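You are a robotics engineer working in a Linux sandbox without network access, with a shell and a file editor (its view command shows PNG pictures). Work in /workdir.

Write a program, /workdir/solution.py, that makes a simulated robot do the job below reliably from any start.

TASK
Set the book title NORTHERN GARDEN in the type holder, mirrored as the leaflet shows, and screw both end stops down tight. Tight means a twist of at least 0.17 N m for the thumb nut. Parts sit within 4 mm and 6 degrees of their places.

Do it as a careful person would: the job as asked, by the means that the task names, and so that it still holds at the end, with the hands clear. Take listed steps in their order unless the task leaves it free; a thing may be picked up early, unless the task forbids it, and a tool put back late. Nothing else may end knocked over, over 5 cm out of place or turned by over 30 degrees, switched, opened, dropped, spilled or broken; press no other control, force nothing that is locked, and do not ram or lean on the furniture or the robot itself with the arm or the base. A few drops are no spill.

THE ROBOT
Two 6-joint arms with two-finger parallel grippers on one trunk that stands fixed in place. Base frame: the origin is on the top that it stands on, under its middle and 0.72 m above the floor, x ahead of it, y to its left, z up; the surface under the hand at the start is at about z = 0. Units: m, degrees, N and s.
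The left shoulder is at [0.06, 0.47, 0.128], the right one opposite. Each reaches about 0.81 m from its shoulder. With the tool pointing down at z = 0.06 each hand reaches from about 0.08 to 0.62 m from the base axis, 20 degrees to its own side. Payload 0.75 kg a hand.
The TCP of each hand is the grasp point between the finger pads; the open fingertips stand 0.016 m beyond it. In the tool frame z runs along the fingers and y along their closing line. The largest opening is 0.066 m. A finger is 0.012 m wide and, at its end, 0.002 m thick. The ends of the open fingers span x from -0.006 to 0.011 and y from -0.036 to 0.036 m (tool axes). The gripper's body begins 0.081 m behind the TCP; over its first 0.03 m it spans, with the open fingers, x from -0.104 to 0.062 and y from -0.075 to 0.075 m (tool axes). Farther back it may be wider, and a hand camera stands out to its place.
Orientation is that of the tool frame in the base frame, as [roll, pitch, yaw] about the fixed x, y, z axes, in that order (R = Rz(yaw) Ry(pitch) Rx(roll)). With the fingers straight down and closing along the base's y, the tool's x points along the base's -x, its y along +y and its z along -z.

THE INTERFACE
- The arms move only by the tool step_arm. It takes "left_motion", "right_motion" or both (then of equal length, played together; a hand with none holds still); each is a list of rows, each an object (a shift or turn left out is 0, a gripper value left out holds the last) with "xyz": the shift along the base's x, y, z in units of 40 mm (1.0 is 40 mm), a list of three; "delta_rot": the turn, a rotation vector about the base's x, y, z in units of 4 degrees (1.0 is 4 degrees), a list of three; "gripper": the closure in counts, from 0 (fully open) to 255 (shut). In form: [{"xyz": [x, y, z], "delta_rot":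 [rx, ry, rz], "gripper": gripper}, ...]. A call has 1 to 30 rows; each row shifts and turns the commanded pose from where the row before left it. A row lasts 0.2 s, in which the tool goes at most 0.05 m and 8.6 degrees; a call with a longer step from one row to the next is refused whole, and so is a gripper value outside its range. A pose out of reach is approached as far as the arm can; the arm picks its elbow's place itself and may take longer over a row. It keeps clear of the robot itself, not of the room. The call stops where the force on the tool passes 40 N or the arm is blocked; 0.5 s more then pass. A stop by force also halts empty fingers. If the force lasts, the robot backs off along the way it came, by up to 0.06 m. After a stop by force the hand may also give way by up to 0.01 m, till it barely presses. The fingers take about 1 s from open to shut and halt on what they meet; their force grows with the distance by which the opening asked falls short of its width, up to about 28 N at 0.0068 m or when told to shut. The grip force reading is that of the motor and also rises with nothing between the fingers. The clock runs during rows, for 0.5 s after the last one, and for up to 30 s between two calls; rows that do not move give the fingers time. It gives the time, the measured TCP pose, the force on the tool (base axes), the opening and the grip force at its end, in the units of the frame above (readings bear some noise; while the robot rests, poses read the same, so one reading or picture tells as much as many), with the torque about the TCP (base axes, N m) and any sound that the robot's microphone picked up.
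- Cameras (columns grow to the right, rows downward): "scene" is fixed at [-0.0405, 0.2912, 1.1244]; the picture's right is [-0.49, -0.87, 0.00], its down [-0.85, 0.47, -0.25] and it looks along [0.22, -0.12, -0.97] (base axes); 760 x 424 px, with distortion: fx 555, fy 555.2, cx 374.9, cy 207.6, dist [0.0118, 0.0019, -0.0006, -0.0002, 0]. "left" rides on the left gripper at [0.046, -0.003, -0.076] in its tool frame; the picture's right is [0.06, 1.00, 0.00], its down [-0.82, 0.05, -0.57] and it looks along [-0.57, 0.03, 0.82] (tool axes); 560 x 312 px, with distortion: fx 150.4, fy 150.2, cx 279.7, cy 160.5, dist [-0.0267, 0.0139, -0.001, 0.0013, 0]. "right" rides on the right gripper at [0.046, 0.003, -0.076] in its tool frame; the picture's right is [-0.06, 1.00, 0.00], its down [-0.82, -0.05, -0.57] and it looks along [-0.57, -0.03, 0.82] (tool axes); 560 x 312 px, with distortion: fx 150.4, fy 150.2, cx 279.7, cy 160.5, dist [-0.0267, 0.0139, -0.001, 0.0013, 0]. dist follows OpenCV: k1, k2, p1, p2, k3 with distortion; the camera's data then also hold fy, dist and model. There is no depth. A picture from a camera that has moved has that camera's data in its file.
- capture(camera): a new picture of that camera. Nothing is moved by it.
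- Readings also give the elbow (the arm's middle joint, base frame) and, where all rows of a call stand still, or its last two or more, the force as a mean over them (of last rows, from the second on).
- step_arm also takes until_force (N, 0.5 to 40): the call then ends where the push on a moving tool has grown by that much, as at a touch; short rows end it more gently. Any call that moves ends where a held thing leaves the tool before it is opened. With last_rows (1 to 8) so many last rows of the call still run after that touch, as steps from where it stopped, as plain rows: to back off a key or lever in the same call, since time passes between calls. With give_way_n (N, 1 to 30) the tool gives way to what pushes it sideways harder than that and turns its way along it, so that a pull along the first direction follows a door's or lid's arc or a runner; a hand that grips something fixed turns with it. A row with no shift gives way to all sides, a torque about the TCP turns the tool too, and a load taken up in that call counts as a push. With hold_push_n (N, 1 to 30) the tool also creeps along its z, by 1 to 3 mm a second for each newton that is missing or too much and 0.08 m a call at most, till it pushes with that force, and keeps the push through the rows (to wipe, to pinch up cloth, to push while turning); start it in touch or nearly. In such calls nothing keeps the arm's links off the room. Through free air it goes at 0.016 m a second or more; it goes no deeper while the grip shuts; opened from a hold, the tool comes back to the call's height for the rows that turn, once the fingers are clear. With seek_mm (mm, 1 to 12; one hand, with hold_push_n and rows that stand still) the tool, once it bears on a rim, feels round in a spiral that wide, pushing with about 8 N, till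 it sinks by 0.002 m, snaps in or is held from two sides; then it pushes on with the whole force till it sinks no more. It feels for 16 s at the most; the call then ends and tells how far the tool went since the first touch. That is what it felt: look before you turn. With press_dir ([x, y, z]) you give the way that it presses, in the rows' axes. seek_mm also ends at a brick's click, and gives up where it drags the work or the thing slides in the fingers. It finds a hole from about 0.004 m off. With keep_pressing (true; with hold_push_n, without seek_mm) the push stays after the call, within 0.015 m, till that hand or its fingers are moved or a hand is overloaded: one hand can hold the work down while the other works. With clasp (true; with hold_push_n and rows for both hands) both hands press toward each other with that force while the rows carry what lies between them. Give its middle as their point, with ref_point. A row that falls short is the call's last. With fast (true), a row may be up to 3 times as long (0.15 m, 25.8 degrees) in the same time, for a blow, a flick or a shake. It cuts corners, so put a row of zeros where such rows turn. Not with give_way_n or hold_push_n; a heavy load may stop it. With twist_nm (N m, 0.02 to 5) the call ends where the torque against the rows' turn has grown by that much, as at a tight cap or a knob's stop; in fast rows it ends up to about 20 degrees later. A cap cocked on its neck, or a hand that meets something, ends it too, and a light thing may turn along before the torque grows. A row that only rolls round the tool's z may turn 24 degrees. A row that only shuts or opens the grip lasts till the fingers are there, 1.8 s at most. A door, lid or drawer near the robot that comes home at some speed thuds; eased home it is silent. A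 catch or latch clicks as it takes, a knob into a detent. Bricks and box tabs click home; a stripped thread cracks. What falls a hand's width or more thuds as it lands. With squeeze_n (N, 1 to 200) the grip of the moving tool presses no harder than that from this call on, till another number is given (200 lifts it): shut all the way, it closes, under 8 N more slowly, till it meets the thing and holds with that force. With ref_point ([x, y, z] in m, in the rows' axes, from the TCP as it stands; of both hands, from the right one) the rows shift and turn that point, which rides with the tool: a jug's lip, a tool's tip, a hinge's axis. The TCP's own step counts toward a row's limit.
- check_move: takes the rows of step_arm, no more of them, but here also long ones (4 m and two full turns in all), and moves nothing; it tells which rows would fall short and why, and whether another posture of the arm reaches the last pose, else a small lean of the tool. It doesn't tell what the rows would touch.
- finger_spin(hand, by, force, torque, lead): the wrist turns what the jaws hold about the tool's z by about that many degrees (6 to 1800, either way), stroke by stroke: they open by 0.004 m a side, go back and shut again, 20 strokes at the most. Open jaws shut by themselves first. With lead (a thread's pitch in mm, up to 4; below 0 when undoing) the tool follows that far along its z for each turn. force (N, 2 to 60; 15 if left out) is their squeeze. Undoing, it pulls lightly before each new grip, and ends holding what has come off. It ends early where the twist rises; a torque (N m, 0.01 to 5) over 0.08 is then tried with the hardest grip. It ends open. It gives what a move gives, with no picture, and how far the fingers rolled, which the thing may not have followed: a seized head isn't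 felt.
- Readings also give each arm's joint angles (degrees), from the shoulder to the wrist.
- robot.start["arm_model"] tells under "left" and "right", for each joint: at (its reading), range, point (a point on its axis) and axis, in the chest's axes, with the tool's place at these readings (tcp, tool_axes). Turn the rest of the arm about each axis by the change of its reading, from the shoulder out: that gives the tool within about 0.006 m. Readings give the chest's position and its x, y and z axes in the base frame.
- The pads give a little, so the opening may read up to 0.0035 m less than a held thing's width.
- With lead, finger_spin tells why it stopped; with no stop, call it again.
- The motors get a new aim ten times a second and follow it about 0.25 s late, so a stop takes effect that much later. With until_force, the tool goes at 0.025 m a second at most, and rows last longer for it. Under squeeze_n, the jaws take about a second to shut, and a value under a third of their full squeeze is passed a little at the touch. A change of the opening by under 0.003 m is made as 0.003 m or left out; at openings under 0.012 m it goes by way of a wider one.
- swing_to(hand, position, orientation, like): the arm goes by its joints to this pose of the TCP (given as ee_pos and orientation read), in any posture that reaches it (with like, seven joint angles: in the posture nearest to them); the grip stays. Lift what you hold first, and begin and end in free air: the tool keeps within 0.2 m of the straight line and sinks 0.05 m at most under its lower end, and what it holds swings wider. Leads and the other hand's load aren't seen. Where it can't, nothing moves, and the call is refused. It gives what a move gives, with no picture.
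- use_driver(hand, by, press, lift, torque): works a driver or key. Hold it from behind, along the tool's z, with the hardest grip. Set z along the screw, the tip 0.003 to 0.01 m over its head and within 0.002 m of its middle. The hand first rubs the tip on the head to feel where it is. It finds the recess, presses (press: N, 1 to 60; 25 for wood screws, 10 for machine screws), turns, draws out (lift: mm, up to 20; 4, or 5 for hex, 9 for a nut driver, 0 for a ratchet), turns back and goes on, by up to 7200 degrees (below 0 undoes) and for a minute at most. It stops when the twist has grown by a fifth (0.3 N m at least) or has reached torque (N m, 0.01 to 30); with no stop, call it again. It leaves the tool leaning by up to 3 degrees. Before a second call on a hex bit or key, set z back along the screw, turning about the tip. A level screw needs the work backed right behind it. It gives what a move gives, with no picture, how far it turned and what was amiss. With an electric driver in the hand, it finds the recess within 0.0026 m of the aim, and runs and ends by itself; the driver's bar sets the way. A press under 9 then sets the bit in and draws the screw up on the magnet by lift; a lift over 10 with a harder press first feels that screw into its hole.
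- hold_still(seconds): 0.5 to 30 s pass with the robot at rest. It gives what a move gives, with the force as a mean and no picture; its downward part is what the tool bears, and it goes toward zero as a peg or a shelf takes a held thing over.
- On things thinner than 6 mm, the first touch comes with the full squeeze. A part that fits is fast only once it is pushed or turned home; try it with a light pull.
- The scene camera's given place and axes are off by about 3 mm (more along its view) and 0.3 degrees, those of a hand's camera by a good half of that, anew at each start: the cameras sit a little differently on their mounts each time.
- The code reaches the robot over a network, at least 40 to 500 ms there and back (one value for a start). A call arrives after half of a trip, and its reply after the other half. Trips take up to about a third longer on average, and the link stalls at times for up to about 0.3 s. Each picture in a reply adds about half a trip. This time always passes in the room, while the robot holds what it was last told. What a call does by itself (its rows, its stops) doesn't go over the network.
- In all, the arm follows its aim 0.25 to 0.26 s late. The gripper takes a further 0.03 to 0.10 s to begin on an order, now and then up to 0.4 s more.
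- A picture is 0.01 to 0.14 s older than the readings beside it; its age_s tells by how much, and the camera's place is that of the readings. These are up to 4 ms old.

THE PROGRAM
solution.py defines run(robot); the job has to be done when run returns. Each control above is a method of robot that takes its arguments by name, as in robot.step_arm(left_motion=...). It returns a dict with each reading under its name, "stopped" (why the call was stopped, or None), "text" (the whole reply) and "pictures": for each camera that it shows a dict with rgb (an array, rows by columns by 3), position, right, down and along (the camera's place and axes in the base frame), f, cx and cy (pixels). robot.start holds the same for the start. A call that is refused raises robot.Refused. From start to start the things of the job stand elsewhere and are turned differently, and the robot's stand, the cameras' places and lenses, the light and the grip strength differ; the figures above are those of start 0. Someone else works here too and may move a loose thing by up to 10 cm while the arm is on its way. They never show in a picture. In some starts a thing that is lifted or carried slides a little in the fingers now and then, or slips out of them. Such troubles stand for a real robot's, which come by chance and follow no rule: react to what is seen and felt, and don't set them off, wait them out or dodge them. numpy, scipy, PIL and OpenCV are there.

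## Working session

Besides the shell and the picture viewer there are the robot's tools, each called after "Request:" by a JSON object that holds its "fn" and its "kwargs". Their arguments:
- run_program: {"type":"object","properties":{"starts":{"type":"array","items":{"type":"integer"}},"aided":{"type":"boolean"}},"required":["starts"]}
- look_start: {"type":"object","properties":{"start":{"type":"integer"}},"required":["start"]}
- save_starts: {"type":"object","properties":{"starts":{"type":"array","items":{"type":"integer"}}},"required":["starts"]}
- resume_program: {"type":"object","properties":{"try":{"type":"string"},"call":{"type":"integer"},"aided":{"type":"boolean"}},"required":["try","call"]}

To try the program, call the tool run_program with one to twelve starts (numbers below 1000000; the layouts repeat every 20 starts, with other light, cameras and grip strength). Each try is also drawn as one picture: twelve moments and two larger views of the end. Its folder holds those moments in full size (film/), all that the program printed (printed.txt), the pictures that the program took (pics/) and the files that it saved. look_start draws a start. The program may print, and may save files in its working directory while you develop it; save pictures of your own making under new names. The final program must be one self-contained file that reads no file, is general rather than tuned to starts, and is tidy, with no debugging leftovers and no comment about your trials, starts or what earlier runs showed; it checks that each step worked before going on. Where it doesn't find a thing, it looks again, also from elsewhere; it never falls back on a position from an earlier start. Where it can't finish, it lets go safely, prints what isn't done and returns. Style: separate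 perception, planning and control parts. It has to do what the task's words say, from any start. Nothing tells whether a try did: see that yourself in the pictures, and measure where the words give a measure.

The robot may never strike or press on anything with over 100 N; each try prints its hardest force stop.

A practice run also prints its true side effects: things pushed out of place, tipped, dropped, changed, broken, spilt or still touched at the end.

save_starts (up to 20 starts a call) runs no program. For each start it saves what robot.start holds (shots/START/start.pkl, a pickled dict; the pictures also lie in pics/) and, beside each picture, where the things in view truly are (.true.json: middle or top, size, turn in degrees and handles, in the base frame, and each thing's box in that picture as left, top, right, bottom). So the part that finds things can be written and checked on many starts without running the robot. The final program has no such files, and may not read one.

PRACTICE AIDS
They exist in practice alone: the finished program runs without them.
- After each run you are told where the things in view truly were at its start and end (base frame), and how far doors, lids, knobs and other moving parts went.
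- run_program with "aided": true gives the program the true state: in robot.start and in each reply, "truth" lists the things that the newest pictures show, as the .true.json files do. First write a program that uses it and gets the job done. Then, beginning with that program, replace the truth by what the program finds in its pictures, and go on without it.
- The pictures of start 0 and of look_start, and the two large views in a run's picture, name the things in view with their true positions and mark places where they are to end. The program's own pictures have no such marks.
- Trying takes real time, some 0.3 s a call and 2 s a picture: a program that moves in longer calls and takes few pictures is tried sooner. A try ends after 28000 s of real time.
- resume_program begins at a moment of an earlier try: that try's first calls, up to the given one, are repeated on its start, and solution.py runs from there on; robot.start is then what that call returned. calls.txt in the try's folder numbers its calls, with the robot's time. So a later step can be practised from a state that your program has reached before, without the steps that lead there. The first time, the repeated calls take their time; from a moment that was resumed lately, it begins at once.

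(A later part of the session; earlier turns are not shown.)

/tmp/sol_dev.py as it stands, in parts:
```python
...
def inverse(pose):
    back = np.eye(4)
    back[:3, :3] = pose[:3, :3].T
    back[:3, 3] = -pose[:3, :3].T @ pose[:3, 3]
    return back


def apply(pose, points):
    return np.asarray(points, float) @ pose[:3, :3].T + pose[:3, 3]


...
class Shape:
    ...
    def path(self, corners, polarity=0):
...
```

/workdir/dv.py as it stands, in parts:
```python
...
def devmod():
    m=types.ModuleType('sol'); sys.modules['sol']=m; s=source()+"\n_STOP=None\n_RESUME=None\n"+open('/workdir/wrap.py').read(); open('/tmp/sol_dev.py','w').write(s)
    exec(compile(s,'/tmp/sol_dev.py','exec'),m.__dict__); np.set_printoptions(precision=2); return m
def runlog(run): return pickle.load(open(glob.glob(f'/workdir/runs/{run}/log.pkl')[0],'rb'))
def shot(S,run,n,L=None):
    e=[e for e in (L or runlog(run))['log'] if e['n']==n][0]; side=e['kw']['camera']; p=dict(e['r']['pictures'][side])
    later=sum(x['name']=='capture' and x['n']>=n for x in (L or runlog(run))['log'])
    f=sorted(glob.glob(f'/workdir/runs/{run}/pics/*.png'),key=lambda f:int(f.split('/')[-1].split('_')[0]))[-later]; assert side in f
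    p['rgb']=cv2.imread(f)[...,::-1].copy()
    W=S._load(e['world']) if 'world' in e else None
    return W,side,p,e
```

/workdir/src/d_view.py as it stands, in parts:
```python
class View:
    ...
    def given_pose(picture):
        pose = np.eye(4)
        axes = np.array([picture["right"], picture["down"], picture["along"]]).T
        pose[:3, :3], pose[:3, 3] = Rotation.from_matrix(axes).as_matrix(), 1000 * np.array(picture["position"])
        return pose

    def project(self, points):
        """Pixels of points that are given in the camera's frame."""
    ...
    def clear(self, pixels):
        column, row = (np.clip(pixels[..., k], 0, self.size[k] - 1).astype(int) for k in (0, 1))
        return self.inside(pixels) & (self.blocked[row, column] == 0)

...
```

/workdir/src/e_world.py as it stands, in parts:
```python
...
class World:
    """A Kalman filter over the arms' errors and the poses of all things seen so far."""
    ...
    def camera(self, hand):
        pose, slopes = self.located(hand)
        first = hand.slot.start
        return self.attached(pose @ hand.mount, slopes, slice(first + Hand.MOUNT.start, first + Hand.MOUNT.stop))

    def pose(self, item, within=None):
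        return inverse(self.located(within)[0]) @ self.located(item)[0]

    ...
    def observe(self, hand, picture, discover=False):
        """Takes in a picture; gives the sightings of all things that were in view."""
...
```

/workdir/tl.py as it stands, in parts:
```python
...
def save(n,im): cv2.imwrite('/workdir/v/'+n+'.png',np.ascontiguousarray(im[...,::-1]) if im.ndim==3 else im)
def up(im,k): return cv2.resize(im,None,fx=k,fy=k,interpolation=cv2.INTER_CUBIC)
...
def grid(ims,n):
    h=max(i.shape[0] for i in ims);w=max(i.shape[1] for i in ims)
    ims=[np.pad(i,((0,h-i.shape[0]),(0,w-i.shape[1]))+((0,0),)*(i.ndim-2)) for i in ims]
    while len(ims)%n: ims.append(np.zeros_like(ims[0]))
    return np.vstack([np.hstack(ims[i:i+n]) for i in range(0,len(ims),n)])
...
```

Request:
{"fn": "run_program", "kwargs": {"starts": [20,21,22,23,24,25,26,27,28,29,30,31]}}

```text
start 20: the program ran to its end; ended at 254 s after 118 calls; force stops 0; side effects: none; picture: runs/018_start20/film.png
truly, at the start (base frame, m): type holder middle [0.22, 0.015, 0.024], turned -90.0 degrees; brass letter middle [0.175, 0.2, 0.02], turned -90.0 degrees; brass letter middle [0.175, -0.22, 0.02], turned -90.0 degrees; brass letter middle [0.175, 0.35, 0.02], turned -90.0 degrees; brass letter middle [0.175, -0.17, 0.02], turned -90.0 degrees; brass letter middle [0.175, -0.32, 0.02], turned -90.0 degrees; brass letter middle [0.305, 0.25, 0.02], turned -90.0 degrees; brass letter middle [0.24, 0.3, 0.02], turned -90.0 degrees; brass letter middle [0.24, 0.35, 0.02], turned -90.0 degrees; blank spacer middle [0.24, 0.2, 0.018], turned -90.0 degrees; brass letter middle [0.175, -0.27, 0.02], turned -90.0 degrees; brass letter middle [0.305, 0.2, 0.02], turned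 -90.0 degrees; brass letter middle [0.305, -0.22, 0.02], turned -90.0 degrees; brass letter middle [0.24, -0.17, 0.02], turned -90.0 degrees; brass letter middle [0.24, -0.27, 0.02], turned -90.0 degrees; brass letter middle [0.24, -0.32, 0.02], turned -90.0 degrees
truly, at the end (base frame, m): type holder middle [0.22, 0.015, 0.024], turned -90.0 degrees; brass letter middle [0.175, 0.2, 0.02], turned -90.0 degrees; brass letter middle [0.24, -0.027, 0.043], turned -90.0 degrees; brass letter middle [0.241, -0.009, 0.043], turned -90.0 degrees; brass letter middle [0.141, -0.111, 0.02], turned -96.0 degrees; brass letter middle [0.175, -0.32, 0.02], turned -90.0 degrees; brass letter middle [0.305, 0.25, 0.02], turned -90.0 degrees; brass letter middle [0.24, 0.3, 0.02], turned -90.0 degrees; brass letter middle [0.24, 0.35, 0.02], turned -90.0 degrees; blank spacer middle [0.24, 0.2, 0.018], turned -90.0 degrees; brass letter middle [0.175, -0.27, 0.02], turned -90.0 degrees; brass letter middle [0.305, 0.2, 0.02], turned -90.0 degrees; brass letter middle [0.305, -0.22, 0.02], turned -90.0 degrees; brass letter middle [0.24, -0.17, 0.02], turned -90.0 degrees; brass letter middle [0.24, -0.27, 0.02], turned -90.0 degrees; brass letter middle [0.24, -0.045, 0.043], turned -90.0 degrees
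TROUBLE sort 4 of the far row a part is not where it was
TROUBLE sort 4 of the far row the arm was stopped on its way: out of reach
TROUBLE sort 4 of the far row the fingers did not get the part
TROUBLE sort 4 of the far row the arm was stopped on its way: out of reach
Not done: sort 4 of the far row

start 21: the program ran to its end; ended at 2133 s after 1474 calls; force stops 1, the hardest at 55 N; side effects: type nut0 is still touched; picture: runs/018_start21/film.png
truly, at the start (base frame, m): type holder middle [0.22, 0.015, 0.024], turned -90.0 degrees; brass letter middle [0.175, 0.2, 0.02], turned -90.0 degrees; brass letter middle [0.175, -0.22, 0.02], turned -90.0 degrees; brass letter middle [0.175, 0.35, 0.02], turned -90.0 degrees; brass letter middle [0.175, -0.17, 0.02], turned -90.0 degrees; brass letter middle [0.175, -0.32, 0.02], turned -90.0 degrees; brass letter middle [0.305, 0.25, 0.02], turned -90.0 degrees; brass letter middle [0.24, 0.3, 0.02], turned -90.0 degrees; brass letter middle [0.24, 0.35, 0.02], turned -90.0 degrees; blank spacer middle [0.24, 0.2, 0.018], turned -90.0 degrees; brass letter middle [0.175, -0.27, 0.02], turned -90.0 degrees; brass letter middle [0.305, 0.2, 0.02], turned -90.0 degrees; brass letter middle [0.305, -0.22, 0.02], turned -90.0 degrees; brass letter middle [0.24, -0.17, 0.02], turned -90.0 degrees; brass letter middle [0.24, -0.27, 0.02], turned -90.0 degrees; brass letter middle [0.24, -0.32, 0.02], turned -90.0 degrees
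truly, at the end (base frame, m): type holder middle [0.201, 0.011, 0.024], turned -85.0 degrees; brass letter middle [0.177, 0.052, 0.043], turned -85.0 degrees; brass letter middle [0.226, -0.029, 0.043], turned -85.0 degrees; brass letter middle [0.224, -0.011, 0.043], turned -85.0 degrees; brass letter middle [0.223, 0.005, 0.043], turned -85.0 degrees; brass letter middle [0.221, 0.021, 0.043], turned -85.0 degrees; brass letter middle [0.179, 0.036, 0.043], turned -85.0 degrees; brass letter middle [0.218, 0.054, 0.043], turned -85.0 degrees; brass letter middle [0.216, 0.071, 0.043], turned -85.0 degrees; blank spacer middle [0.186, -0.051, 0.041], turned -84.0 degrees; brass letter middle [0.185, -0.034, 0.043], turned -85.0 degrees; brass letter middle [0.183, -0.015, 0.043], turned -85.0 degrees; brass letter middle [0.182, 0.002, 0.043], turned -85.0 degrees; brass letter middle [0.18, 0.02, 0.043], turned -85.0 degrees; brass letter middle [0.219, 0.038, 0.043], turned -85.0 degrees; brass letter middle [0.227, -0.047, 0.043], turned -85.0 degrees
TROUBLE sort 5 of the far row a part is not where it was
TROUBLE tightening the far row's nut a nut does not get tight
TROUBLE tightening the far row's nut a place is out of reach
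TROUBLE tightening the far row's nut a place is out of reach
TROUBLE tightening the far row's nut a place is out of reach
Not done: tightening the far row's nut
ain(job, rec) if '_main' in globals() else job.run())
                                                  ~~~~~~~^^
  File "solution.py", line 1610, in run
    self.recover()
    ~~~~~~~~~~~~^^
  File "solution.py", line 1452, in recover
    arm.follow([raised(arm.pose, max(TRAVEL - arm.pose[2, 3], 0))], speed=8)
    ~~~~~~~~~~^^^^^^^^^^^^^^^^^^^^^^^^^^^^^^^^^^^^^^^^^^^^^^^^^^^^^^^^^^^^^^
  File "solution.py", line 1153, in follow
    path = self.route(poses, speed)
  File "solution.py", line 1137, in route
    raise Trouble("a place is out of reach")
<run_path>.Trouble: a place is out of reach

start 22: the program ran to its end; ended at 631 s after 341 calls; force stops 0; side effects: none; picture: runs/018_start22/film.png
truly, at the start (base frame, m): type holder middle [0.22, 0.015, 0.024], turned -90.0 degrees; brass letter middle [0.175, 0.2, 0.02], turned -90.0 degrees; brass letter middle [0.175, -0.22, 0.02], turned -90.0 degrees; brass letter middle [0.175, 0.35, 0.02], turned -90.0 degrees; brass letter middle [0.175, -0.17, 0.02], turned -90.0 degrees; brass letter middle [0.175, -0.32, 0.02], turned -90.0 degrees; brass letter middle [0.305, 0.25, 0.02], turned -90.0 degrees; brass letter middle [0.24, 0.3, 0.02], turned -90.0 degrees; brass letter middle [0.24, 0.35, 0.02], turned -90.0 degrees; blank spacer middle [0.24, 0.2, 0.018], turned -90.0 degrees; brass letter middle [0.175, -0.27, 0.02], turned -90.0 degrees; brass letter middle [0.305, 0.2, 0.02], turned -90.0 degrees; brass letter middle [0.305, -0.22, 0.02], turned -90.0 degrees; brass letter middle [0.24, -0.17, 0.02], turned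 -90.0 degrees; brass letter middle [0.24, -0.27, 0.02], turned -90.0 degrees; brass letter middle [0.24, -0.32, 0.02], turned -90.0 degrees
truly, at the end (base frame, m): type holder middle [0.22, 0.015, 0.024], turned -90.0 degrees; brass letter middle [0.199, 0.059, 0.043], turned -90.0 degrees; brass letter middle [0.241, -0.027, 0.043], turned -90.0 degrees; brass letter middle [0.241, -0.009, 0.043], turned -90.0 degrees; brass letter middle [0.241, 0.007, 0.043], turned -90.0 degrees; brass letter middle [0.241, 0.024, 0.043], turned -90.0 degrees; brass letter middle [0.257, 0.22, 0.019], turned -73.0 degrees; brass letter middle [0.241, 0.056, 0.043], turned -90.0 degrees; brass letter middle [0.241, 0.075, 0.043], turned -91.0 degrees; blank spacer middle [0.24, 0.2, 0.018], turned -90.0 degrees; brass letter middle [0.175, -0.27, 0.02], turned -90.0 degrees; brass letter middle [0.305, 0.2, 0.02], turned -90.0 degrees; brass letter middle [0.305, -0.22, 0.02], turned -90.0 degrees; brass letter middle [0.24, -0.17, 0.02], turned -90.0 degrees; brass letter middle [0.241, 0.04, 0.043], turned -90.0 degrees; brass letter middle [0.241, -0.045, 0.043], turned -90.0 degrees
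TROUBLE sort 3 of the near row the arm was stopped on its way: stopped in row 8 (left hand): the held thing left the tool; the commanded pose is now the measured one
TROUBLE sort 3 of the near row the part is not to be found
TROUBLE sort 3 of the near row the part is not to be found
TROUBLE sort 3 of the near row the part is not to be found
Not done: sort 3 of the near row

start 23: the program ran to its end; ended at 2267 s after 1474 calls; force stops 3, the hardest at 46 N; side effects: type nut0 is still touched; picture: runs/018_start23/film.png
truly, at the start (base frame, m): type holder middle [0.22, 0.015, 0.024], turned -90.0 degrees; brass letter middle [0.175, 0.2, 0.02], turned -90.0 degrees; brass letter middle [0.175, -0.22, 0.02], turned -90.0 degrees; brass letter middle [0.175, 0.35, 0.02], turned -90.0 degrees; brass letter middle [0.175, -0.17, 0.02], turned -90.0 degrees; brass letter middle [0.175, -0.32, 0.02], turned -90.0 degrees; brass letter middle [0.305, 0.25, 0.02], turned -90.0 degrees; brass letter middle [0.24, 0.3, 0.02], turned -90.0 degrees; brass letter middle [0.24, 0.35, 0.02], turned -90.0 degrees; blank spacer middle [0.24, 0.2, 0.018], turned -90.0 degrees; brass letter middle [0.175, -0.27, 0.02], turned -90.0 degrees; brass letter middle [0.305, 0.2, 0.02], turned -90.0 degrees; brass letter middle [0.305, -0.22, 0.02], turned -90.0 degrees; brass letter middle [0.24, -0.17, 0.02], turned -90.0 degrees; brass letter middle [0.24, -0.27, 0.02], turned -90.0 degrees; brass letter middle [0.24, -0.32, 0.02], turned -90.0 degrees
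truly, at the end (base frame, m): type holder middle [0.216, -0.001, 0.024], turned -89.0 degrees; brass letter middle [0.195, 0.043, 0.043], turned -89.0 degrees; brass letter middle [0.237, -0.042, 0.043], turned -89.0 degrees; brass letter middle [0.237, -0.024, 0.043], turned -89.0 degrees; brass letter middle [0.236, -0.008, 0.043], turned -89.0 degrees; brass letter middle [0.236, 0.008, 0.043], turned -89.0 degrees; brass letter middle [0.195, 0.026, 0.043], turned -89.0 degrees; brass letter middle [0.236, 0.041, 0.043], turned -89.0 degrees; brass letter middle [0.235, 0.058, 0.043], turned -89.0 degrees; blank spacer middle [0.197, -0.061, 0.041], turned -89.0 degrees; brass letter middle [0.196, -0.044, 0.043], turned -89.0 degrees; brass letter middle [0.196, -0.025, 0.043], turned -89.0 degrees; brass letter middle [0.195, -0.008, 0.043], turned -89.0 degrees; brass letter middle [0.195, 0.01, 0.043], turned -89.0 degrees; brass letter middle [0.236, 0.025, 0.043], turned -89.0 degrees; brass letter middle [0.237, -0.061, 0.043], turned -89.0 degrees
TROUBLE sort 3 of the far row a part is not where it was
TROUBLE the near row's end stop a stop's nose does not go into the row
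TROUBLE tightening the far row's nut a nut does not get tight
TROUBLE tightening the far row's nut a place is out of reach
TROUBLE tightening the far row's nut a place is out of reach
TROUBLE tightening the far row's nut a place is out of reach
Not done: tightening the far row's nut
ain(job, rec) if '_main' in globals() else job.run())
                                                  ~~~~~~~^^
  File "solution.py", line 1610, in run
    self.recover()
    ~~~~~~~~~~~~^^
  File "solution.py", line 1452, in recover
    arm.follow([raised(arm.pose, max(TRAVEL - arm.pose[2, 3], 0))], speed=8)
    ~~~~~~~~~~^^^^^^^^^^^^^^^^^^^^^^^^^^^^^^^^^^^^^^^^^^^^^^^^^^^^^^^^^^^^^^
  File "solution.py", line 1153, in follow
    path = self.route(poses, speed)
  File "solution.py", line 1137, in route
    raise Trouble("a place is out of reach")
<run_path>.Trouble: a place is out of reach

start 24: the program ran to its end; ended at 823 s after 374 calls; force stops 0; side effects: none; picture: runs/018_start24/film.png
truly, at the start (base frame, m): type holder middle [0.22, 0.015, 0.024], turned -90.0 degrees; brass letter middle [0.175, 0.2, 0.02], turned -90.0 degrees; brass letter middle [0.175, -0.22, 0.02], turned -90.0 degrees; brass letter middle [0.175, 0.35, 0.02], turned -90.0 degrees; brass letter middle [0.175, -0.17, 0.02], turned -90.0 degrees; brass letter middle [0.175, -0.32, 0.02], turned -90.0 degrees; brass letter middle [0.305, 0.25, 0.02], turned -90.0 degrees; brass letter middle [0.24, 0.3, 0.02], turned -90.0 degrees; brass letter middle [0.24, 0.35, 0.02], turned -90.0 degrees; blank spacer middle [0.24, 0.2, 0.018], turned -90.0 degrees; brass letter middle [0.175, -0.27, 0.02], turned -90.0 degrees; brass letter middle [0.305, 0.2, 0.02], turned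 -90.0 degrees; brass letter middle [0.305, -0.22, 0.02], turned -90.0 degrees; brass letter middle [0.24, -0.17, 0.02], turned -90.0 degrees; brass letter middle [0.24, -0.27, 0.02], turned -90.0 degrees; brass letter middle [0.24, -0.32, 0.02], turned -90.0 degrees
truly, at the end (base frame, m): type holder middle [0.22, 0.015, 0.024], turned -90.0 degrees; brass letter middle [0.241, 0.073, 0.043], turned -90.0 degrees; brass letter middle [0.241, -0.027, 0.043], turned -90.0 degrees; brass letter middle [0.241, -0.009, 0.043], turned -90.0 degrees; brass letter middle [0.24, 0.007, 0.043], turned -90.0 degrees; brass letter middle [0.241, 0.024, 0.043], turned -90.0 degrees; brass letter middle [0.305, 0.25, 0.02], turned -90.0 degrees; brass letter middle [0.24, 0.056, 0.043], turned -90.0 degrees; brass letter middle [0.241, -0.045, 0.043], turned -90.0 degrees; blank spacer middle [0.24, 0.2, 0.018], turned -90.0 degrees; brass letter middle [0.175, -0.27, 0.02], turned -90.0 degrees; brass letter middle [0.305, 0.2, 0.02], turned -90.0 degrees; brass letter middle [0.305, -0.22, 0.02], turned -90.0 degrees; brass letter middle [0.24, -0.17, 0.02], turned -90.0 degrees; brass letter middle [0.241, 0.04, 0.043], turned -90.0 degrees; brass letter middle [0.244, -0.296, 0.017], turned -140.0 degrees
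TROUBLE sort 1 of the far row the arm was stopped on its way: stopped in row 5 (right hand): the held thing left the tool; the commanded pose is now the measured one
TROUBLE sort 2 of the near row the part is not to be found
TROUBLE sort 2 of the near row the part is not to be found
TROUBLE sort 2 of the near row the part is not to be found
TROUBLE sort 2 of the near row the part is not to be found
Not done: sort 2 of the near row

start 25: the program ran to its end; ended at 3117 s after 1516 calls; force stops 0; side effects: none; picture: runs/018_start25/film.png
truly, at the start (base frame, m): type holder middle [0.22, 0.015, 0.024], turned -90.0 degrees; brass letter middle [0.175, 0.2, 0.02], turned -90.0 degrees; brass letter middle [0.175, -0.22, 0.02], turned -90.0 degrees; brass letter middle [0.175, 0.35, 0.02], turned -90.0 degrees; brass letter middle [0.175, -0.17, 0.02], turned -90.0 degrees; brass letter middle [0.175, -0.32, 0.02], turned -90.0 degrees; brass letter middle [0.305, 0.25, 0.02], turned -90.0 degrees; brass letter middle [0.24, 0.3, 0.02], turned -90.0 degrees; brass letter middle [0.24, 0.35, 0.02], turned -90.0 degrees; blank spacer middle [0.24, 0.2, 0.018], turned -90.0 degrees; brass letter middle [0.175, -0.27, 0.02], turned -90.0 degrees; brass letter middle [0.305, 0.2, 0.02], turned -90.0 degrees; brass letter middle [0.305, -0.22, 0.02], turned -90.0 degrees; brass letter middle [0.24, -0.17, 0.02], turned -90.0 degrees; brass letter middle [0.24, -0.27, 0.02], turned -90.0 degrees; brass letter middle [0.24, -0.32, 0.02], turned -90.0 degrees
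truly, at the end (base frame, m): type holder middle [0.261, -0.033, 0.024], turned -113.0 degrees; brass letter middle [0.259, 0.016, 0.043], turned -113.0 degrees; brass letter middle [0.265, -0.078, 0.043], turned -113.0 degrees; brass letter middle [0.272, -0.061, 0.043], turned -113.0 degrees; brass letter middle [0.278, -0.046, 0.043], turned -113.0 degrees; brass letter middle [0.284, -0.031, 0.043], turned -113.0 degrees; brass letter middle [0.253, 0.0, 0.043], turned -113.0 degrees; brass letter middle [0.297, -0.001, 0.043], turned -113.0 degrees; brass letter middle [0.303, 0.015, 0.043], turned -113.0 degrees; blank spacer middle [0.22, -0.08, 0.041], turned -113.0 degrees; brass letter middle [0.226, -0.064, 0.043], turned -113.0 degrees; brass letter middle [0.233, -0.047, 0.043], turned -113.0 degrees; brass letter middle [0.24, -0.031, 0.043], turned -113.0 degrees; brass letter middle [0.246, -0.015, 0.043], turned -113.0 degrees; brass letter middle [0.29, -0.016, 0.043], turned -113.0 degrees; brass letter middle [0.257, -0.095, 0.043], turned -113.0 degrees
TROUBLE sort 6 of the far row a part is not where it was
TROUBLE tightening the far row's nut a nut does not get tight
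TROUBLE tightening the far row's nut a nut does not get tight
TROUBLE tightening the far row's nut a nut does not get tight
TROUBLE tightening the far row's nut a nut does not get tight
Not done: tightening the far row's nut
.py", line 1687, in run
    (_main(job, rec) if '_main' in globals() else job.run())
                                                  ~~~~~~~^^
  File "solution.py", line 1613, in run
    arm.travel(parking(arm.side))
    ~~~~~~~~~~^^^^^^^^^^^^^^^^^^^
  File "solution.py", line 1192, in travel
    self.follow(way + [goal], opening=opening)
    ~~~~~~~~~~~^^^^^^^^^^^^^^^^^^^^^^^^^^^^^^^
  File "solution.py", line 1153, in follow
    path = self.route(poses, speed)
  File "solution.py", line 1137, in route
    raise Trouble("a place is out of reach")
<run_path>.Trouble: a place is out of reach

start 26: the program ran to its end; ended at 1757 s after 1457 calls; force stops 1, the hardest at 41 N; side effects: type nut0 is still touched; type board is still touched; picture: runs/018_start26/film.png
truly, at the start (base frame, m): type holder middle [0.22, 0.015, 0.024], turned -90.0 degrees; brass letter middle [0.175, 0.2, 0.02], turned -90.0 degrees; brass letter middle [0.175, -0.22, 0.02], turned -90.0 degrees; brass letter middle [0.175, 0.35, 0.02], turned -90.0 degrees; brass letter middle [0.175, -0.17, 0.02], turned -90.0 degrees; brass letter middle [0.175, -0.32, 0.02], turned -90.0 degrees; brass letter middle [0.305, 0.25, 0.02], turned -90.0 degrees; brass letter middle [0.24, 0.3, 0.02], turned -90.0 degrees; brass letter middle [0.24, 0.35, 0.02], turned -90.0 degrees; blank spacer middle [0.24, 0.2, 0.018], turned -90.0 degrees; brass letter middle [0.175, -0.27, 0.02], turned -90.0 degrees; brass letter middle [0.305, 0.2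, 0.02], turned -90.0 degrees; brass letter middle [0.305, -0.22, 0.02], turned -90.0 degrees; brass letter middle [0.24, -0.17, 0.02], turned -90.0 degrees; brass letter middle [0.24, -0.27, 0.02], turned -90.0 degrees; brass letter middle [0.24, -0.32, 0.02], turned -90.0 degrees
truly, at the end (base frame, m): type holder middle [0.2, 0.005, 0.024], turned -84.0 degrees; brass letter middle [0.175, 0.047, 0.043], turned -84.0 degrees; brass letter middle [0.225, -0.034, 0.043], turned -84.0 degrees; brass letter middle [0.223, -0.016, 0.043], turned -84.0 degrees; brass letter middle [0.221, 0.0, 0.043], turned -84.0 degrees; brass letter middle [0.22, 0.016, 0.043], turned -84.0 degrees; brass letter middle [0.177, 0.031, 0.043], turned -84.0 degrees; brass letter middle [0.216, 0.049, 0.043], turned -84.0 degrees; brass letter middle [0.215, 0.066, 0.043], turned -84.0 degrees; blank spacer middle [0.186, -0.056, 0.041], turned -84.0 degrees; brass letter middle [0.184, -0.039, 0.043], turned -84.0 degrees; brass letter middle [0.182, -0.02, 0.043], turned -84.0 degrees; brass letter middle [0.18, -0.003, 0.043], turned -84.0 degrees; brass letter middle [0.179, 0.014, 0.043], turned -84.0 degrees; brass letter middle [0.218, 0.033, 0.043], turned -84.0 degrees; brass letter middle [0.227, -0.052, 0.043], turned -84.0 degrees
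TROUBLE tightening the far row's nut a nut does not get tight
TROUBLE tightening the far row's nut a place is out of reach
TROUBLE tightening the far row's nut a place is out of reach
TROUBLE tightening the far row's nut a place is out of reach
Not done: tightening the far row's nut
ain(job, rec) if '_main' in globals() else job.run())
                                                  ~~~~~~~^^
  File "solution.py", line 1610, in run
    self.recover()
    ~~~~~~~~~~~~^^
  File "solution.py", line 1452, in recover
    arm.follow([raised(arm.pose, max(TRAVEL - arm.pose[2, 3], 0))], speed=8)
    ~~~~~~~~~~^^^^^^^^^^^^^^^^^^^^^^^^^^^^^^^^^^^^^^^^^^^^^^^^^^^^^^^^^^^^^^
  File "solution.py", line 1153, in follow
    path = self.route(poses, speed)
  File "solution.py", line 1137, in route
    raise Trouble("a place is out of reach")
<run_path>.Trouble: a place is out of reach

start 27: the program ran to its end; ended at 1870 s after 1518 calls; force stops 0; side effects: type nut0 is still touched; type board is still touched; picture: runs/018_start27/film.png
truly, at the start (base frame, m): type holder middle [0.22, 0.015, 0.024], turned -90.0 degrees; brass letter middle [0.175, 0.2, 0.02], turned -90.0 degrees; brass letter middle [0.175, -0.22, 0.02], turned -90.0 degrees; brass letter middle [0.175, 0.35, 0.02], turned -90.0 degrees; brass letter middle [0.175, -0.17, 0.02], turned -90.0 degrees; brass letter middle [0.175, -0.32, 0.02], turned -90.0 degrees; brass letter middle [0.305, 0.25, 0.02], turned -90.0 degrees; brass letter middle [0.24, 0.3, 0.02], turned -90.0 degrees; brass letter middle [0.24, 0.35, 0.02], turned -90.0 degrees; blank spacer middle [0.24, 0.2, 0.018], turned -90.0 degrees; brass letter middle [0.175, -0.27, 0.02], turned -90.0 degrees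; brass letter middle [0.305, 0.2, 0.02], turned -90.0 degrees; brass letter middle [0.305, -0.22, 0.02], turned -90.0 degrees; brass letter middle [0.24, -0.17, 0.02], turned -90.0 degrees; brass letter middle [0.24, -0.27, 0.02], turned -90.0 degrees; brass letter middle [0.24, -0.32, 0.02], turned -90.0 degrees
truly, at the end (base frame, m): type holder middle [0.202, 0.007, 0.024], turned -85.0 degrees; brass letter middle [0.178, 0.049, 0.043], turned -85.0 degrees; brass letter middle [0.226, -0.033, 0.043], turned -85.0 degrees; brass letter middle [0.225, -0.015, 0.043], turned -85.0 degrees; brass letter middle [0.223, 0.001, 0.043], turned -85.0 degrees; brass letter middle [0.222, 0.018, 0.043], turned -85.0 degrees; brass letter middle [0.18, 0.033, 0.043], turned -85.0 degrees; brass letter middle [0.219, 0.05, 0.043], turned -85.0 degrees; brass letter middle [0.218, 0.068, 0.043], turned -85.0 degrees; blank spacer middle [0.187, -0.054, 0.041], turned -85.0 degrees; brass letter middle [0.186, -0.037, 0.043], turned -85.0 degrees; brass letter middle [0.184, -0.018, 0.043], turned -85.0 degrees; brass letter middle [0.182, -0.001, 0.043], turned -85.0 degrees; brass letter middle [0.181, 0.016, 0.043], turned -85.0 degrees; brass letter middle [0.221, 0.034, 0.043], turned -85.0 degrees; brass letter middle [0.228, -0.051, 0.043], turned -85.0 degrees
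TROUBLE sort 8 of the far row a part is not where it was
TROUBLE tightening the far row's nut a nut does not get tight
TROUBLE tightening the far row's nut a place is out of reach
TROUBLE tightening the far row's nut a place is out of reach
TROUBLE tightening the far row's nut a place is out of reach
Not done: tightening the far row's nut
ain(job, rec) if '_main' in globals() else job.run())
                                                  ~~~~~~~^^
  File "solution.py", line 1610, in run
    self.recover()
    ~~~~~~~~~~~~^^
  File "solution.py", line 1452, in recover
    arm.follow([raised(arm.pose, max(TRAVEL - arm.pose[2, 3], 0))], speed=8)
    ~~~~~~~~~~^^^^^^^^^^^^^^^^^^^^^^^^^^^^^^^^^^^^^^^^^^^^^^^^^^^^^^^^^^^^^^
  File "solution.py", line 1153, in follow
    path = self.route(poses, speed)
  File "solution.py", line 1137, in route
    raise Trouble("a place is out of reach")
<run_path>.Trouble: a place is out of reach

start 28: the program ran to its end; ended at 2010 s after 1494 calls; force stops 1, the hardest at 45 N; side effects: none; picture: runs/018_start28/film.png
truly, at the start (base frame, m): type holder middle [0.22, 0.015, 0.024], turned -90.0 degrees; brass letter middle [0.175, 0.2, 0.02], turned -90.0 degrees; brass letter middle [0.175, -0.22, 0.02], turned -90.0 degrees; brass letter middle [0.175, 0.35, 0.02], turned -90.0 degrees; brass letter middle [0.175, -0.17, 0.02], turned -90.0 degrees; brass letter middle [0.175, -0.32, 0.02], turned -90.0 degrees; brass letter middle [0.305, 0.25, 0.02], turned -90.0 degrees; brass letter middle [0.24, 0.3, 0.02], turned -90.0 degrees; brass letter middle [0.24, 0.35, 0.02], turned -90.0 degrees; blank spacer middle [0.24, 0.2, 0.018], turned -90.0 degrees; brass letter middle [0.175, -0.27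, 0.02], turned -90.0 degrees; brass letter middle [0.305, 0.2, 0.02], turned -90.0 degrees; brass letter middle [0.305, -0.22, 0.02], turned -90.0 degrees; brass letter middle [0.24, -0.17, 0.02], turned -90.0 degrees; brass letter middle [0.24, -0.27, 0.02], turned -90.0 degrees; brass letter middle [0.24, -0.32, 0.02], turned -90.0 degrees
truly, at the end (base frame, m): type holder middle [0.221, 0.002, 0.024], turned -92.0 degrees; brass letter middle [0.202, 0.047, 0.043], turned -92.0 degrees; brass letter middle [0.24, -0.04, 0.043], turned -92.0 degrees; brass letter middle [0.241, -0.022, 0.043], turned -92.0 degrees; brass letter middle [0.241, -0.006, 0.043], turned -92.0 degrees; brass letter middle [0.242, 0.01, 0.043], turned -92.0 degrees; brass letter middle [0.202, 0.03, 0.043], turned -92.0 degrees; brass letter middle [0.243, 0.042, 0.043], turned -92.0 degrees; brass letter middle [0.244, 0.06, 0.043], turned -92.0 degrees; blank spacer middle [0.199, -0.057, 0.041], turned -92.0 degrees; brass letter middle [0.199, -0.04, 0.043], turned -92.0 degrees; brass letter middle [0.2, -0.021, 0.043], turned -92.0 degrees; brass letter middle [0.2, -0.003, 0.043], turned -92.0 degrees; brass letter middle [0.201, 0.014, 0.043], turned -92.0 degrees; brass letter middle [0.243, 0.026, 0.043], turned -92.0 degrees; brass letter middle [0.239, -0.059, 0.043], turned -92.0 degrees
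TROUBLE sort 3 of the far row a part is not where it was
TROUBLE sort 3 of the near row a part has shifted in the fingers
TROUBLE tightening the far row's nut a nut does not get tight
TROUBLE tightening the far row's nut a place is out of reach
TROUBLE tightening the far row's nut a place is out of reach
TROUBLE tightening the far row's nut a place is out of reach
Not done: tightening the far row's nut
ain(job, rec) if '_main' in globals() else job.run())
                                                  ~~~~~~~^^
  File "solution.py", line 1610, in run
    self.recover()
    ~~~~~~~~~~~~^^
  File "solution.py", line 1452, in recover
    arm.follow([raised(arm.pose, max(TRAVEL - arm.pose[2, 3], 0))], speed=8)
    ~~~~~~~~~~^^^^^^^^^^^^^^^^^^^^^^^^^^^^^^^^^^^^^^^^^^^^^^^^^^^^^^^^^^^^^^
  File "solution.py", line 1153, in follow
    path = self.route(poses, speed)
  File "solution.py", line 1137, in route
    raise Trouble("a place is out of reach")
<run_path>.Trouble: a place is out of reach

start 29: the program ran to its end; ended at 609 s after 323 calls; force stops 0; side effects: none; picture: runs/018_start29/film.png
truly, at the start (base frame, m): type holder middle [0.22, 0.015, 0.024], turned -90.0 degrees; brass letter middle [0.175, -0.22, 0.02], turned -90.0 degrees; brass letter middle [0.175, 0.35, 0.02], turned -90.0 degrees; brass letter middle [0.175, -0.17, 0.02], turned -90.0 degrees; brass letter middle [0.175, -0.32, 0.02], turned -90.0 degrees; brass letter middle [0.305, 0.25, 0.02], turned -90.0 degrees; brass letter middle [0.24, 0.3, 0.02], turned -90.0 degrees; brass letter middle [0.24, 0.35, 0.02], turned -90.0 degrees; blank spacer middle [0.24, 0.2, 0.018], turned -90.0 degrees; brass letter middle [0.175, -0.27, 0.02], turned -90.0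 degrees; brass letter middle [0.305, 0.2, 0.02], turned -90.0 degrees; brass letter middle [0.305, -0.22, 0.02], turned -90.0 degrees; brass letter middle [0.24, -0.17, 0.02], turned -90.0 degrees; brass letter middle [0.24, -0.27, 0.02], turned -90.0 degrees; brass letter middle [0.24, -0.32, 0.02], turned -90.0 degrees; blank spacer middle [0.175, 0.3, 0.018], turned -90.0 degrees
truly, at the end (base frame, m): type holder middle [0.22, 0.015, 0.024], turned -90.0 degrees; brass letter middle [0.2, 0.059, 0.043], turned -90.0 degrees; brass letter middle [0.241, -0.027, 0.043], turned -90.0 degrees; brass letter middle [0.241, -0.009, 0.043], turned -90.0 degrees; brass letter middle [0.241, 0.007, 0.043], turned -91.0 degrees; brass letter middle [0.241, 0.024, 0.043], turned -91.0 degrees; brass letter middle [0.281, 0.251, 0.019], turned -96.0 degrees; brass letter middle [0.241, 0.056, 0.043], turned -91.0 degrees; brass letter middle [0.241, 0.074, 0.043], turned -91.0 degrees; blank spacer middle [0.24, 0.2, 0.018], turned -90.0 degrees; brass letter middle [0.175, -0.27, 0.02], turned -90.0 degrees; brass letter middle [0.305, 0.2, 0.02], turned -90.0 degrees; brass letter middle [0.305, -0.22, 0.02], turned -90.0 degrees; brass letter middle [0.24, -0.17, 0.02], turned -90.0 degrees; brass letter middle [0.241, 0.04, 0.043], turned -91.0 degrees; brass letter middle [0.241, -0.045, 0.043], turned -90.0 degrees
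TROUBLE sort 3 of the near row the arm was stopped on its way: stopped in row 5 (left hand): the held thing left the tool; the commanded pose is now the measured one
TROUBLE sort 3 of the near row the part is not to be found
TROUBLE sort 3 of the near row the part is not to be found
TROUBLE sort 3 of the near row the part is not to be found
Not done: sort 3 of the near row

start 30: the program ran to its end; ended at 728 s after 353 calls; force stops 0; side effects: none; picture: runs/018_start30/film.png
truly, at the start (base frame, m): type holder middle [0.22, 0.015, 0.024], turned -90.0 degrees; brass letter middle [0.175, 0.2, 0.02], turned -90.0 degrees; brass letter middle [0.175, -0.22, 0.02], turned -90.0 degrees; brass letter middle [0.175, 0.35, 0.02], turned -90.0 degrees; brass letter middle [0.175, -0.17, 0.02], turned -90.0 degrees; brass letter middle [0.175, -0.32, 0.02], turned -90.0 degrees; brass letter middle [0.305, 0.25, 0.02], turned -90.0 degrees; brass letter middle [0.24, 0.3, 0.02], turned -90.0 degrees; brass letter middle [0.24, 0.35, 0.02], turned -90.0 degrees; blank spacer middle [0.24, 0.2, 0.018], turned -90.0 degrees; brass letter middle [0.175, -0.27, 0.02], turned -90.0 degrees; brass letter middle [0.305, 0.2, 0.02], turned -90.0 degrees; brass letter middle [0.305, -0.22, 0.02], turned -90.0 degrees; brass letter middle [0.24, -0.17, 0.02], turned -90.0 degrees; brass letter middle [0.24, -0.27, 0.02], turned -90.0 degrees; brass letter middle [0.24, -0.32, 0.02], turned -90.0 degrees
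truly, at the end (base frame, m): type holder middle [0.22, 0.015, 0.024], turned -90.0 degrees; brass letter middle [0.241, 0.074, 0.043], turned -91.0 degrees; brass letter middle [0.241, -0.027, 0.043], turned -90.0 degrees; brass letter middle [0.241, -0.009, 0.043], turned -90.0 degrees; brass letter middle [0.241, 0.007, 0.043], turned -90.0 degrees; brass letter middle [0.24, 0.024, 0.043], turned -90.0 degrees; brass letter middle [0.305, 0.25, 0.02], turned -90.0 degrees; brass letter middle [0.24, 0.057, 0.043], turned -90.0 degrees; brass letter middle [0.24, -0.045, 0.043], turned -90.0 degrees; blank spacer middle [0.24, 0.2, 0.018], turned -90.0 degrees; brass letter middle [0.175, -0.27, 0.02], turned -90.0 degrees; brass letter middle [0.305, 0.2, 0.02], turned -90.0 degrees; brass letter middle [0.305, -0.22, 0.02], turned -90.0 degrees; brass letter middle [0.24, -0.17, 0.02], turned -90.0 degrees; brass letter middle [0.241, 0.04, 0.043], turned -90.0 degrees; brass letter middle [0.207, -0.318, 0.017], turned 142.0 degrees
TROUBLE sort 1 of the far row the arm was stopped on its way: stopped in row 7 (right hand): the held thing left the tool; the commanded pose is now the measured one
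TROUBLE sort 2 of the near row the part is not to be found
TROUBLE sort 2 of the near row the part is not to be found
TROUBLE sort 2 of the near row the part is not to be found
TROUBLE sort 2 of the near row the part is not to be found
Not done: sort 2 of the near row

start 31: the program ran to its end; ended at 1802 s after 1483 calls; force stops 1, the hardest at 43 N; side effects: type nut0 is still touched; type board is still touched; picture: runs/018_start31/film.png
truly, at the start (base frame, m): type holder middle [0.22, 0.015, 0.024], turned -90.0 degrees; brass letter middle [0.175, 0.2, 0.02], turned -90.0 degrees; brass letter middle [0.175, -0.22, 0.02], turned -90.0 degrees; brass letter middle [0.175, 0.35, 0.02], turned -90.0 degrees; brass letter middle [0.175, -0.17, 0.02], turned -90.0 degrees; brass letter middle [0.175, -0.32, 0.02], turned -90.0 degrees; brass letter middle [0.305, 0.25, 0.02], turned -90.0 degrees; brass letter middle [0.24, 0.3, 0.02], turned -90.0 degrees; brass letter middle [0.24, 0.35, 0.02], turned -90.0 degrees; blank spacer middle [0.24, 0.2, 0.018], turned -90.0 degrees; brass letter middle [0.175, -0.27, 0.02], turned -90.0 degrees; brass letter middle [0.305, 0.2, 0.02], turned -90.0 degrees; brass letter middle [0.305, -0.22, 0.02], turned -90.0 degrees; brass letter middle [0.24, -0.17, 0.02], turned -90.0 degrees; brass letter middle [0.24, -0.27, 0.02], turned -90.0 degrees; brass letter middle [0.24, -0.32, 0.02], turned -90.0 degrees
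truly, at the end (base frame, m): type holder middle [0.209, 0.002, 0.024], turned -89.0 degrees; brass letter middle [0.188, 0.045, 0.043], turned -88.0 degrees; brass letter middle [0.23, -0.039, 0.043], turned -89.0 degrees; brass letter middle [0.23, -0.021, 0.043], turned -89.0 degrees; brass letter middle [0.23, -0.005, 0.043], turned -89.0 degrees; brass letter middle [0.229, 0.012, 0.043], turned -89.0 degrees; brass letter middle [0.188, 0.029, 0.043], turned -89.0 degrees; brass letter middle [0.229, 0.044, 0.043], turned -89.0 degrees; brass letter middle [0.228, 0.061, 0.043], turned -89.0 degrees; blank spacer middle [0.19, -0.058, 0.041], turned -89.0 degrees; brass letter middle [0.19, -0.041, 0.043], turned -88.0 degrees; brass letter middle [0.189, -0.022, 0.043], turned -88.0 degrees; brass letter middle [0.189, -0.005, 0.043], turned -89.0 degrees; brass letter middle [0.189, 0.013, 0.043], turned -89.0 degrees; brass letter middle [0.229, 0.028, 0.043], turned -89.0 degrees; brass letter middle [0.231, -0.057, 0.043], turned -89.0 degrees
TROUBLE tightening the far row's nut a nut does not get tight
TROUBLE tightening the far row's nut a place is out of reach
TROUBLE tightening the far row's nut a place is out of reach
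TROUBLE tightening the far row's nut a place is out of reach
Not done: tightening the far row's nut
ain(job, rec) if '_main' in globals() else job.run())
                                                  ~~~~~~~^^
  File "solution.py", line 1610, in run
    self.recover()
    ~~~~~~~~~~~~^^
  File "solution.py", line 1452, in recover
    arm.follow([raised(arm.pose, max(TRAVEL - arm.pose[2, 3], 0))], speed=8)
    ~~~~~~~~~~^^^^^^^^^^^^^^^^^^^^^^^^^^^^^^^^^^^^^^^^^^^^^^^^^^^^^^^^^^^^^^
  File "solution.py", line 1153, in follow
    path = self.route(poses, speed)
  File "solution.py", line 1137, in route
    raise Trouble("a place is out of reach")
<run_path>.Trouble: a place is out of reach
```

```bash
cd /workdir; grep -A62 -- "--- relay" runs/018_start27/trace.txt | cut -c1-170; export OMP_NUM_THREADS=1; python - <<'E'
from dv import *
for s in (22,24,29,30):
    L=runlog(f'018_start{s}')
    for i,e in enumerate(L['log']):
        if e['r'].get('stopped') and 'left the tool' in e['r']['stopped']:
            side=[k for k in e['kw'] if 'motion' in k][0][:-7]; print(s,e['n'],side,L['log'][i-1]['r'][side+'_ee_pos'],e['r'][side+'_ee_pos'],e['r']['stopped'][:18],[np.round(np.array(x['xyz'])*40).astype(int).tolist() for x in e['kw'][side+'_motion'][:9]],[l for l in e['r']['text'].split('\n') if 'sound' in l or 'heard' in l])
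E
```

```text
[408] --- relay nut right [329.5 -44.9] [302.  -4.]
[413]   grasp [-0.8 -0.4  1.2 -0.2 -0.2 -0.2]
[421] --- nut left [302.7  -3.3]
[429]   grasp [0.2 0.2 0.3 0.4 0.4 0. ]
[432]   look ho0.64 nu0.96 [-0.7 -0.3 -0.3  0.   0.9  0.4]
[434]   look ho0.63 nu0.97 [-0.7 -0.3 -0.4  0.1  0.7  0.6]
[437]   aimed [ 0.4 -0.1  6.9 -0.3 -0.1 -0.5] [ 1.1 -3.1 -1.1]
[438]   pushed [-0.8  1.   3.6  0.1  0.1  0.1] [ 0.4  0.7 11.2]
[439]   pushed [-0.9 -0.4 -1.  -0.2  0.   0. ] [ 1.4 -4.3  4.3]
[441] checkpoint 790.30
[443]   nut [ 20.4 113.1  23.1] 0.87 0.63 [222.5  10.8]
[445]     0 [ 2.  -0.1  3.7 -0.8 -1.2] [ 1.9  2.  -0.3] 0.05 23.40 
[446]     twist 0.02
[447]     twist 0.02
[448]     twist 0.06
[449]     twist 0.07
[450]     twist 0.08
[451]     twist 0.01
[452]     twist 0.04
[453]     twist 0.03
[454]     twist 0.10
[455]     twist 0.03
[456]     twist 0.07
[457]     twist 0.09
[463]     1 [ 0.  -2.   0.6  0.1 -0.1] [ 1.6 -6.4  2.9] 0.07 23.10 
[464]     twist 0.05
[465]     twist 0.05
[466]     twist 0.03
[467]     twist 0.05
[468]     twist 0.07
[469]     twist 0.03
[470]     twist 0.07
[471]     twist 0.04
[472]     twist 0.07
[473]     twist 0.08
[474]     twist 0.03
[475]     twist 0.04
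[480]     2 [-0.1 -2.2  0.8  0.1 -0.4] [-1.3 -0.8  0.7] 0.00 23.10 
[481]     twist 0.05
[482]     twist 0.08
[483]     twist 0.03
[484]     twist 0.08
[485]     twist -0.01
[486]     twist 0.06
[487]     twist 0.04
[488]     twist 0.05
[489]     twist 0.10
[490]     twist 0.06
[491]     twist 0.08
[492]     twist 0.05
[494]   nut [ 20.1 113.   23.3] 0.83 0.61 [220.8  10.7]
[498]     3 [-0.7 -0.6  0.2 -0.3  0.4] [-0.5  2.9  0.2] 0.06 23.10 
[499]     twist 0.07
[500]     twist 0.02
[501]     twist 0.04
[502]     twist 0.02
[503]     twist -0.02
[504]     twist 0.07
[505]     twist 0.09
[506]     twist 0.08
[507]     twist 0.06
[508]     twist 0.01
[509]     twist 0.05
22 228 left [0.3033, 0.2423, 0.0396] [0.2646, 0.1648, 0.1165] stopped in row 8 ( [[4, -5, 10], [-1, 1, 25], [-1, 1, 25], [-1, 1, 25], [-14, -27, -11], [-13, -26, 0], [-13, -26, 1], [-13, -26, 1], [-13, -26, 1]] []
24 42 right [0.2448, -0.3233, 0.0403] [0.2501, -0.3043, 0.1166] stopped in row 5 ( [[2, 1, 5], [0, -1, 24], [0, -1, 24], [-1, -1, 24], [0, 28, -8], [0, 28, 0], [0, 28, 0], [0, 28, 0], [0, 28, 0]] []
29 210 left [0.3076, 0.2501, 0.0383] [0.2995, 0.2332, 0.1151] stopped in row 5 ( [[4, -4, 9], [-1, 1, 25], [-1, 1, 25], [-1, 1, 25], [-14, -27, -11], [-13, -26, 0], [-13, -26, 0], [-13, -26, 0], [-13, -26, 1]] []
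30 42 right [0.2414, -0.3104, 0.0391] [0.2406, -0.2495, 0.1131] stopped in row 7 ( [[2, 1, 5], [-1, -1, 25], [-1, -1, 24], [-1, -1, 24], [0, 30, -8], [-1, 27, 0], [0, 28, 0], [0, 28, 0], [0, 28, 0]] []
```

```bash
cd /workdir && export OMP_NUM_THREADS=1; python - <<'E'
from dv import *
L=runlog('018_start27')
for e in L['log']:
    if 439<=e['n']<=447 or 457<=e['n']<=463:
        if e['name']!='capture': print(e['n'],len(e['kw']['left_motion']),e['r']['left_joint angles'],e['r']['stopped'],[l for l in e['r']['text'].split('\n') if 'reach' in l or 'allow' in l])
L=runlog('018_start20')
for e in L['log']:
    if 'out of reach' in e['r']['text']: print(e['n'],e['r']['right_ee_pos'],e['r']['right_orientation'],e['r']['right_joint angles'],[l[50:] for l in e['r']['text'].split('\n') if 'reach' in l])
E
tail -22 runs/018_start20/trace.txt
```

```text
439 9 [62.9, 13.6, 0.0, 107.4, -3.6, 59.0, -29.2] None ["left joints allow a turn about the tool's z of: [140.0, -200.0]"]
440 7 [62.8, 13.6, 0.0, 107.4, -3.5, 59.0, -78.5] None ["left joints allow a turn about the tool's z of: [90.0, -250.0]"]
441 16 [63.3, 13.6, 0.0, 107.4, -3.9, 59.2, -175.3] None ["left joints allow a turn about the tool's z of: [0.0, -350.0]"]
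442 2 [63.3, 13.5, 0.0, 107.4, -4.1, 59.2, -160.0] None ["left joints allow a turn about the tool's z of: [10.0, -330.0]"]
444 11 [63.5, 13.4, 0.0, 107.3, -4.0, 59.4, -175.0] None ['left hand out of reach, approached as far as the arm can: row 3 (row 3: joint 6 at its end (1 is at the shoulder); short by 0.002 m and 9.0 degrees)', "left joints allow a turn about the tool's z of: [0.0, -350.0]"]
445 14 [63.4, 13.4, 0.0, 107.3, -4.7, 59.5, -175.2] None ['left hand out of reach, approached as far as the arm can: row 2 (row 2: joint 6 at its end (1 is at the shoulder); short by 0.001 m and 7.0 degrees)', "left joints allow a turn about the tool's z of: [0.0, -350.0]"]
446 1 [63.6, 13.4, 0.0, 107.3, -5.1, 59.5, -175.2] None ["left joints allow a turn about the tool's z of: [0.0, -350.0]"]
447 1 [63.8, 13.4, 0.0, 107.3, -5.6, 59.5, -175.2] None ["left joints allow a turn about the tool's z of: [0.0, -350.0]"]
457 1 [66.0, 13.3, 0.0, 107.7, -9.8, 59.3, -175.2] None ["left joints allow a turn about the tool's z of: [0.0, -350.0]"]
458 2 [66.7, 13.3, 0.0, 107.4, -9.4, 60.3, -154.3] None ["left joints allow a turn about the tool's z of: [20.0, -320.0]"]
459 4 [65.9, 14.5, 0.0, 106.5, -8.2, 60.5, -153.0] None ["left joints allow a turn about the tool's z of: [20.0, -320.0]"]
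460 4 [63.4, 14.6, 0.0, 106.2, -3.0, 60.2, -159.2] None ["left joints allow a turn about the tool's z of: [10.0, -330.0]"]
461 4 [63.3, 14.6, 0.0, 106.2, -3.1, 60.3, -159.6] None ["left joints allow a turn about the tool's z of: [10.0, -330.0]"]
462 4 [62.7, 14.6, 0.0, 106.3, -3.3, 60.3, -160.1] None ["left joints allow a turn about the tool's z of: [10.0, -330.0]"]
463 14 [63.1, 14.6, 0.0, 106.3, -3.4, 60.2, -175.1] None ['left hand out of reach, approached as far as the arm can: row 4 (row 4: joint 6 at its end (1 is at the shoulder); short by 0.001 m and 7.0 degrees)', "left joints allow a turn about the tool's z of: [0.0, -350.0]"]
98 [0.1441, -0.1153, 0.1076] [180.0, -1.1, -94.6] [76.8, 6.0, 0.0, 106.1, -0.2, 69.1, -8.6] ["arm can: row 4 (row 4: the arm would meet the robot's body; short by 0.006 m and 1.0 degrees)"]
104 [0.1448, -0.1121, 0.0518] [179.9, -2.1, -95.0] [76.8, 11.9, 0.0, 109.8, -0.2, 60.4, -8.1] ["arm can: row 1 (row 1: the arm would meet the robot's body; short by 0.012 m and 3.0 degrees)"]
106 [0.1449, -0.1124, 0.0514] [179.9, -2.2, -95.0] [76.8, 12.0, 0.0, 109.9, -0.2, 60.4, -8.1] ["arm can: row 1 (row 1: the arm would meet the robot's body; short by 0.009 m and 1.0 degrees)"]
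107 [0.1448, -0.1126, 0.0511] [179.9, -2.2, -95.0] [76.8, 12.0, 0.0, 109.9, -0.2, 60.4, -8.1] ["arm can: row 1 (row 1: the arm would meet the robot's body; short by 0.024 m and 1.0 degrees)"]
110 [0.1425, -0.1135, 0.0703] [179.5, -3.0, -95.0] [76.9, 10.4, 0.0, 108.0, 0.1, 64.7, -8.2] ["arm can: row 5 (row 5: the arm would meet the robot's body; short by 0.004 m and 0.0 degrees)"]
113 [0.1442, -0.1062, 0.1154] [180.0, -0.1, -93.4] [77.0, 6.4, 0.0, 104.0, 0.0, 69.7, -9.6] ["arm can: row 5 (row 5: the arm would meet the robot's body; short by 0.038 m and 2.0 degrees)"]
[82]   look ho0.73 R0.90 [-0.2  0.5 -0.1  0.3 -0.8 -0.6]
[84]   look ho0.75 R0.90 [-0.2  0.5 -0.2  0.2 -0.9 -0.5]
[85]   aimed [-2.6  4.4 14.9 -0.5  7.9 -0.3] [ 1.9 -5.6  0.8]
[86]   pushed [ 0.1  2.9  0.6  0.   0.  -0.1] [ 2.9 -8.  -0.4]
[87]   look ho0.70 R0.89 [-0.3  0.5 -0.1  0.1 -1.1 -0.6]
[88]   pushed [ 0.1 -0.7  0.6  0.1  0.1  0. ] [0.4 1.  9. ]
[91]   left [ 0.4 -0.7  0.  -0.  -0.   0.2] [ 0.2 -1.  -4.4]
[91]   quality 0.93 [223.3  13.7] -0.03
[91] checkpoint
[91] --- T right [ 178.8 -171.4]
[94] TROUBLE sort 4 of the far row a part is not where it was
[94] checkpoint
[97] --- T right [ 144.6 -113.4]
[98] TROUBLE sort 4 of the far row the arm was stopped on its way: out of reach
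[98] checkpoint 218.50
[101] --- T right [ 144.7 -113.2]
[107]   grasp [-2.   1.2 15.6  0.4 -1.4 -0.7]
[108] width 0.00
[109] TROUBLE sort 4 of the far row the fingers did not get the part
[109] checkpoint 235.00
[112] --- T right [ 144.8 -113. ]
[113] TROUBLE sort 4 of the far row the arm was stopped on its way: out of reach
```

```bash
cd /workdir && export OMP_NUM_THREADS=1 OPENBLAS_NUM_THREADS=1; cat > /tmp/fall.py <<'E'
import sys; sys.path.insert(0,'/workdir')
from dv import *
S=devmod(); S.World.observe=S._observe; ims=[]
for s,n0,q in((22,228,(257,220)),(24,42,(244,-296)),(29,210,(281,251)),(30,42,(207,-318))):
    run=f'018_start{s}'; L=runlog(run); c=[]
    for e in L['log']:
        if 'world' in e and e['n']>n0:
            p=e['r']['pictures'][e['kw']['camera']]; d=np.array(p['position'])*1000-(*q,20)
            if np.hypot(*d[:2])<d[2]*.9: c.append(e['n'])
    k=0
    for n in c:
        W,side,p,e=shot(S,run,n,L); hand=W.hands[side]; W.observe(hand,p); off=W.pose(W.holder)[:2,3]-(220,15)
        u=W.view.project(S.apply(S.inverse(W.camera(hand)[0]),[(*(q+off),18)]))[0].astype(int)
        if not W.view.clear(u) or k>=8: continue
        im=up(cv2.copyMakeBorder((255*(p['rgb']/255.)**.7).astype('u1'),35,35,35,35,0)[u[1]:u[1]+70,u[0]:u[0]+70],3); cv2.putText(im,f'{s}:{n}',(2,14),0,.5,(255,255,255)); ims.append(im); k+=1
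    ims+=[0*im]*(8-k)
save('a',grid(ims,8))
E
python /tmp/fall.py
```

```text
(no output)
```

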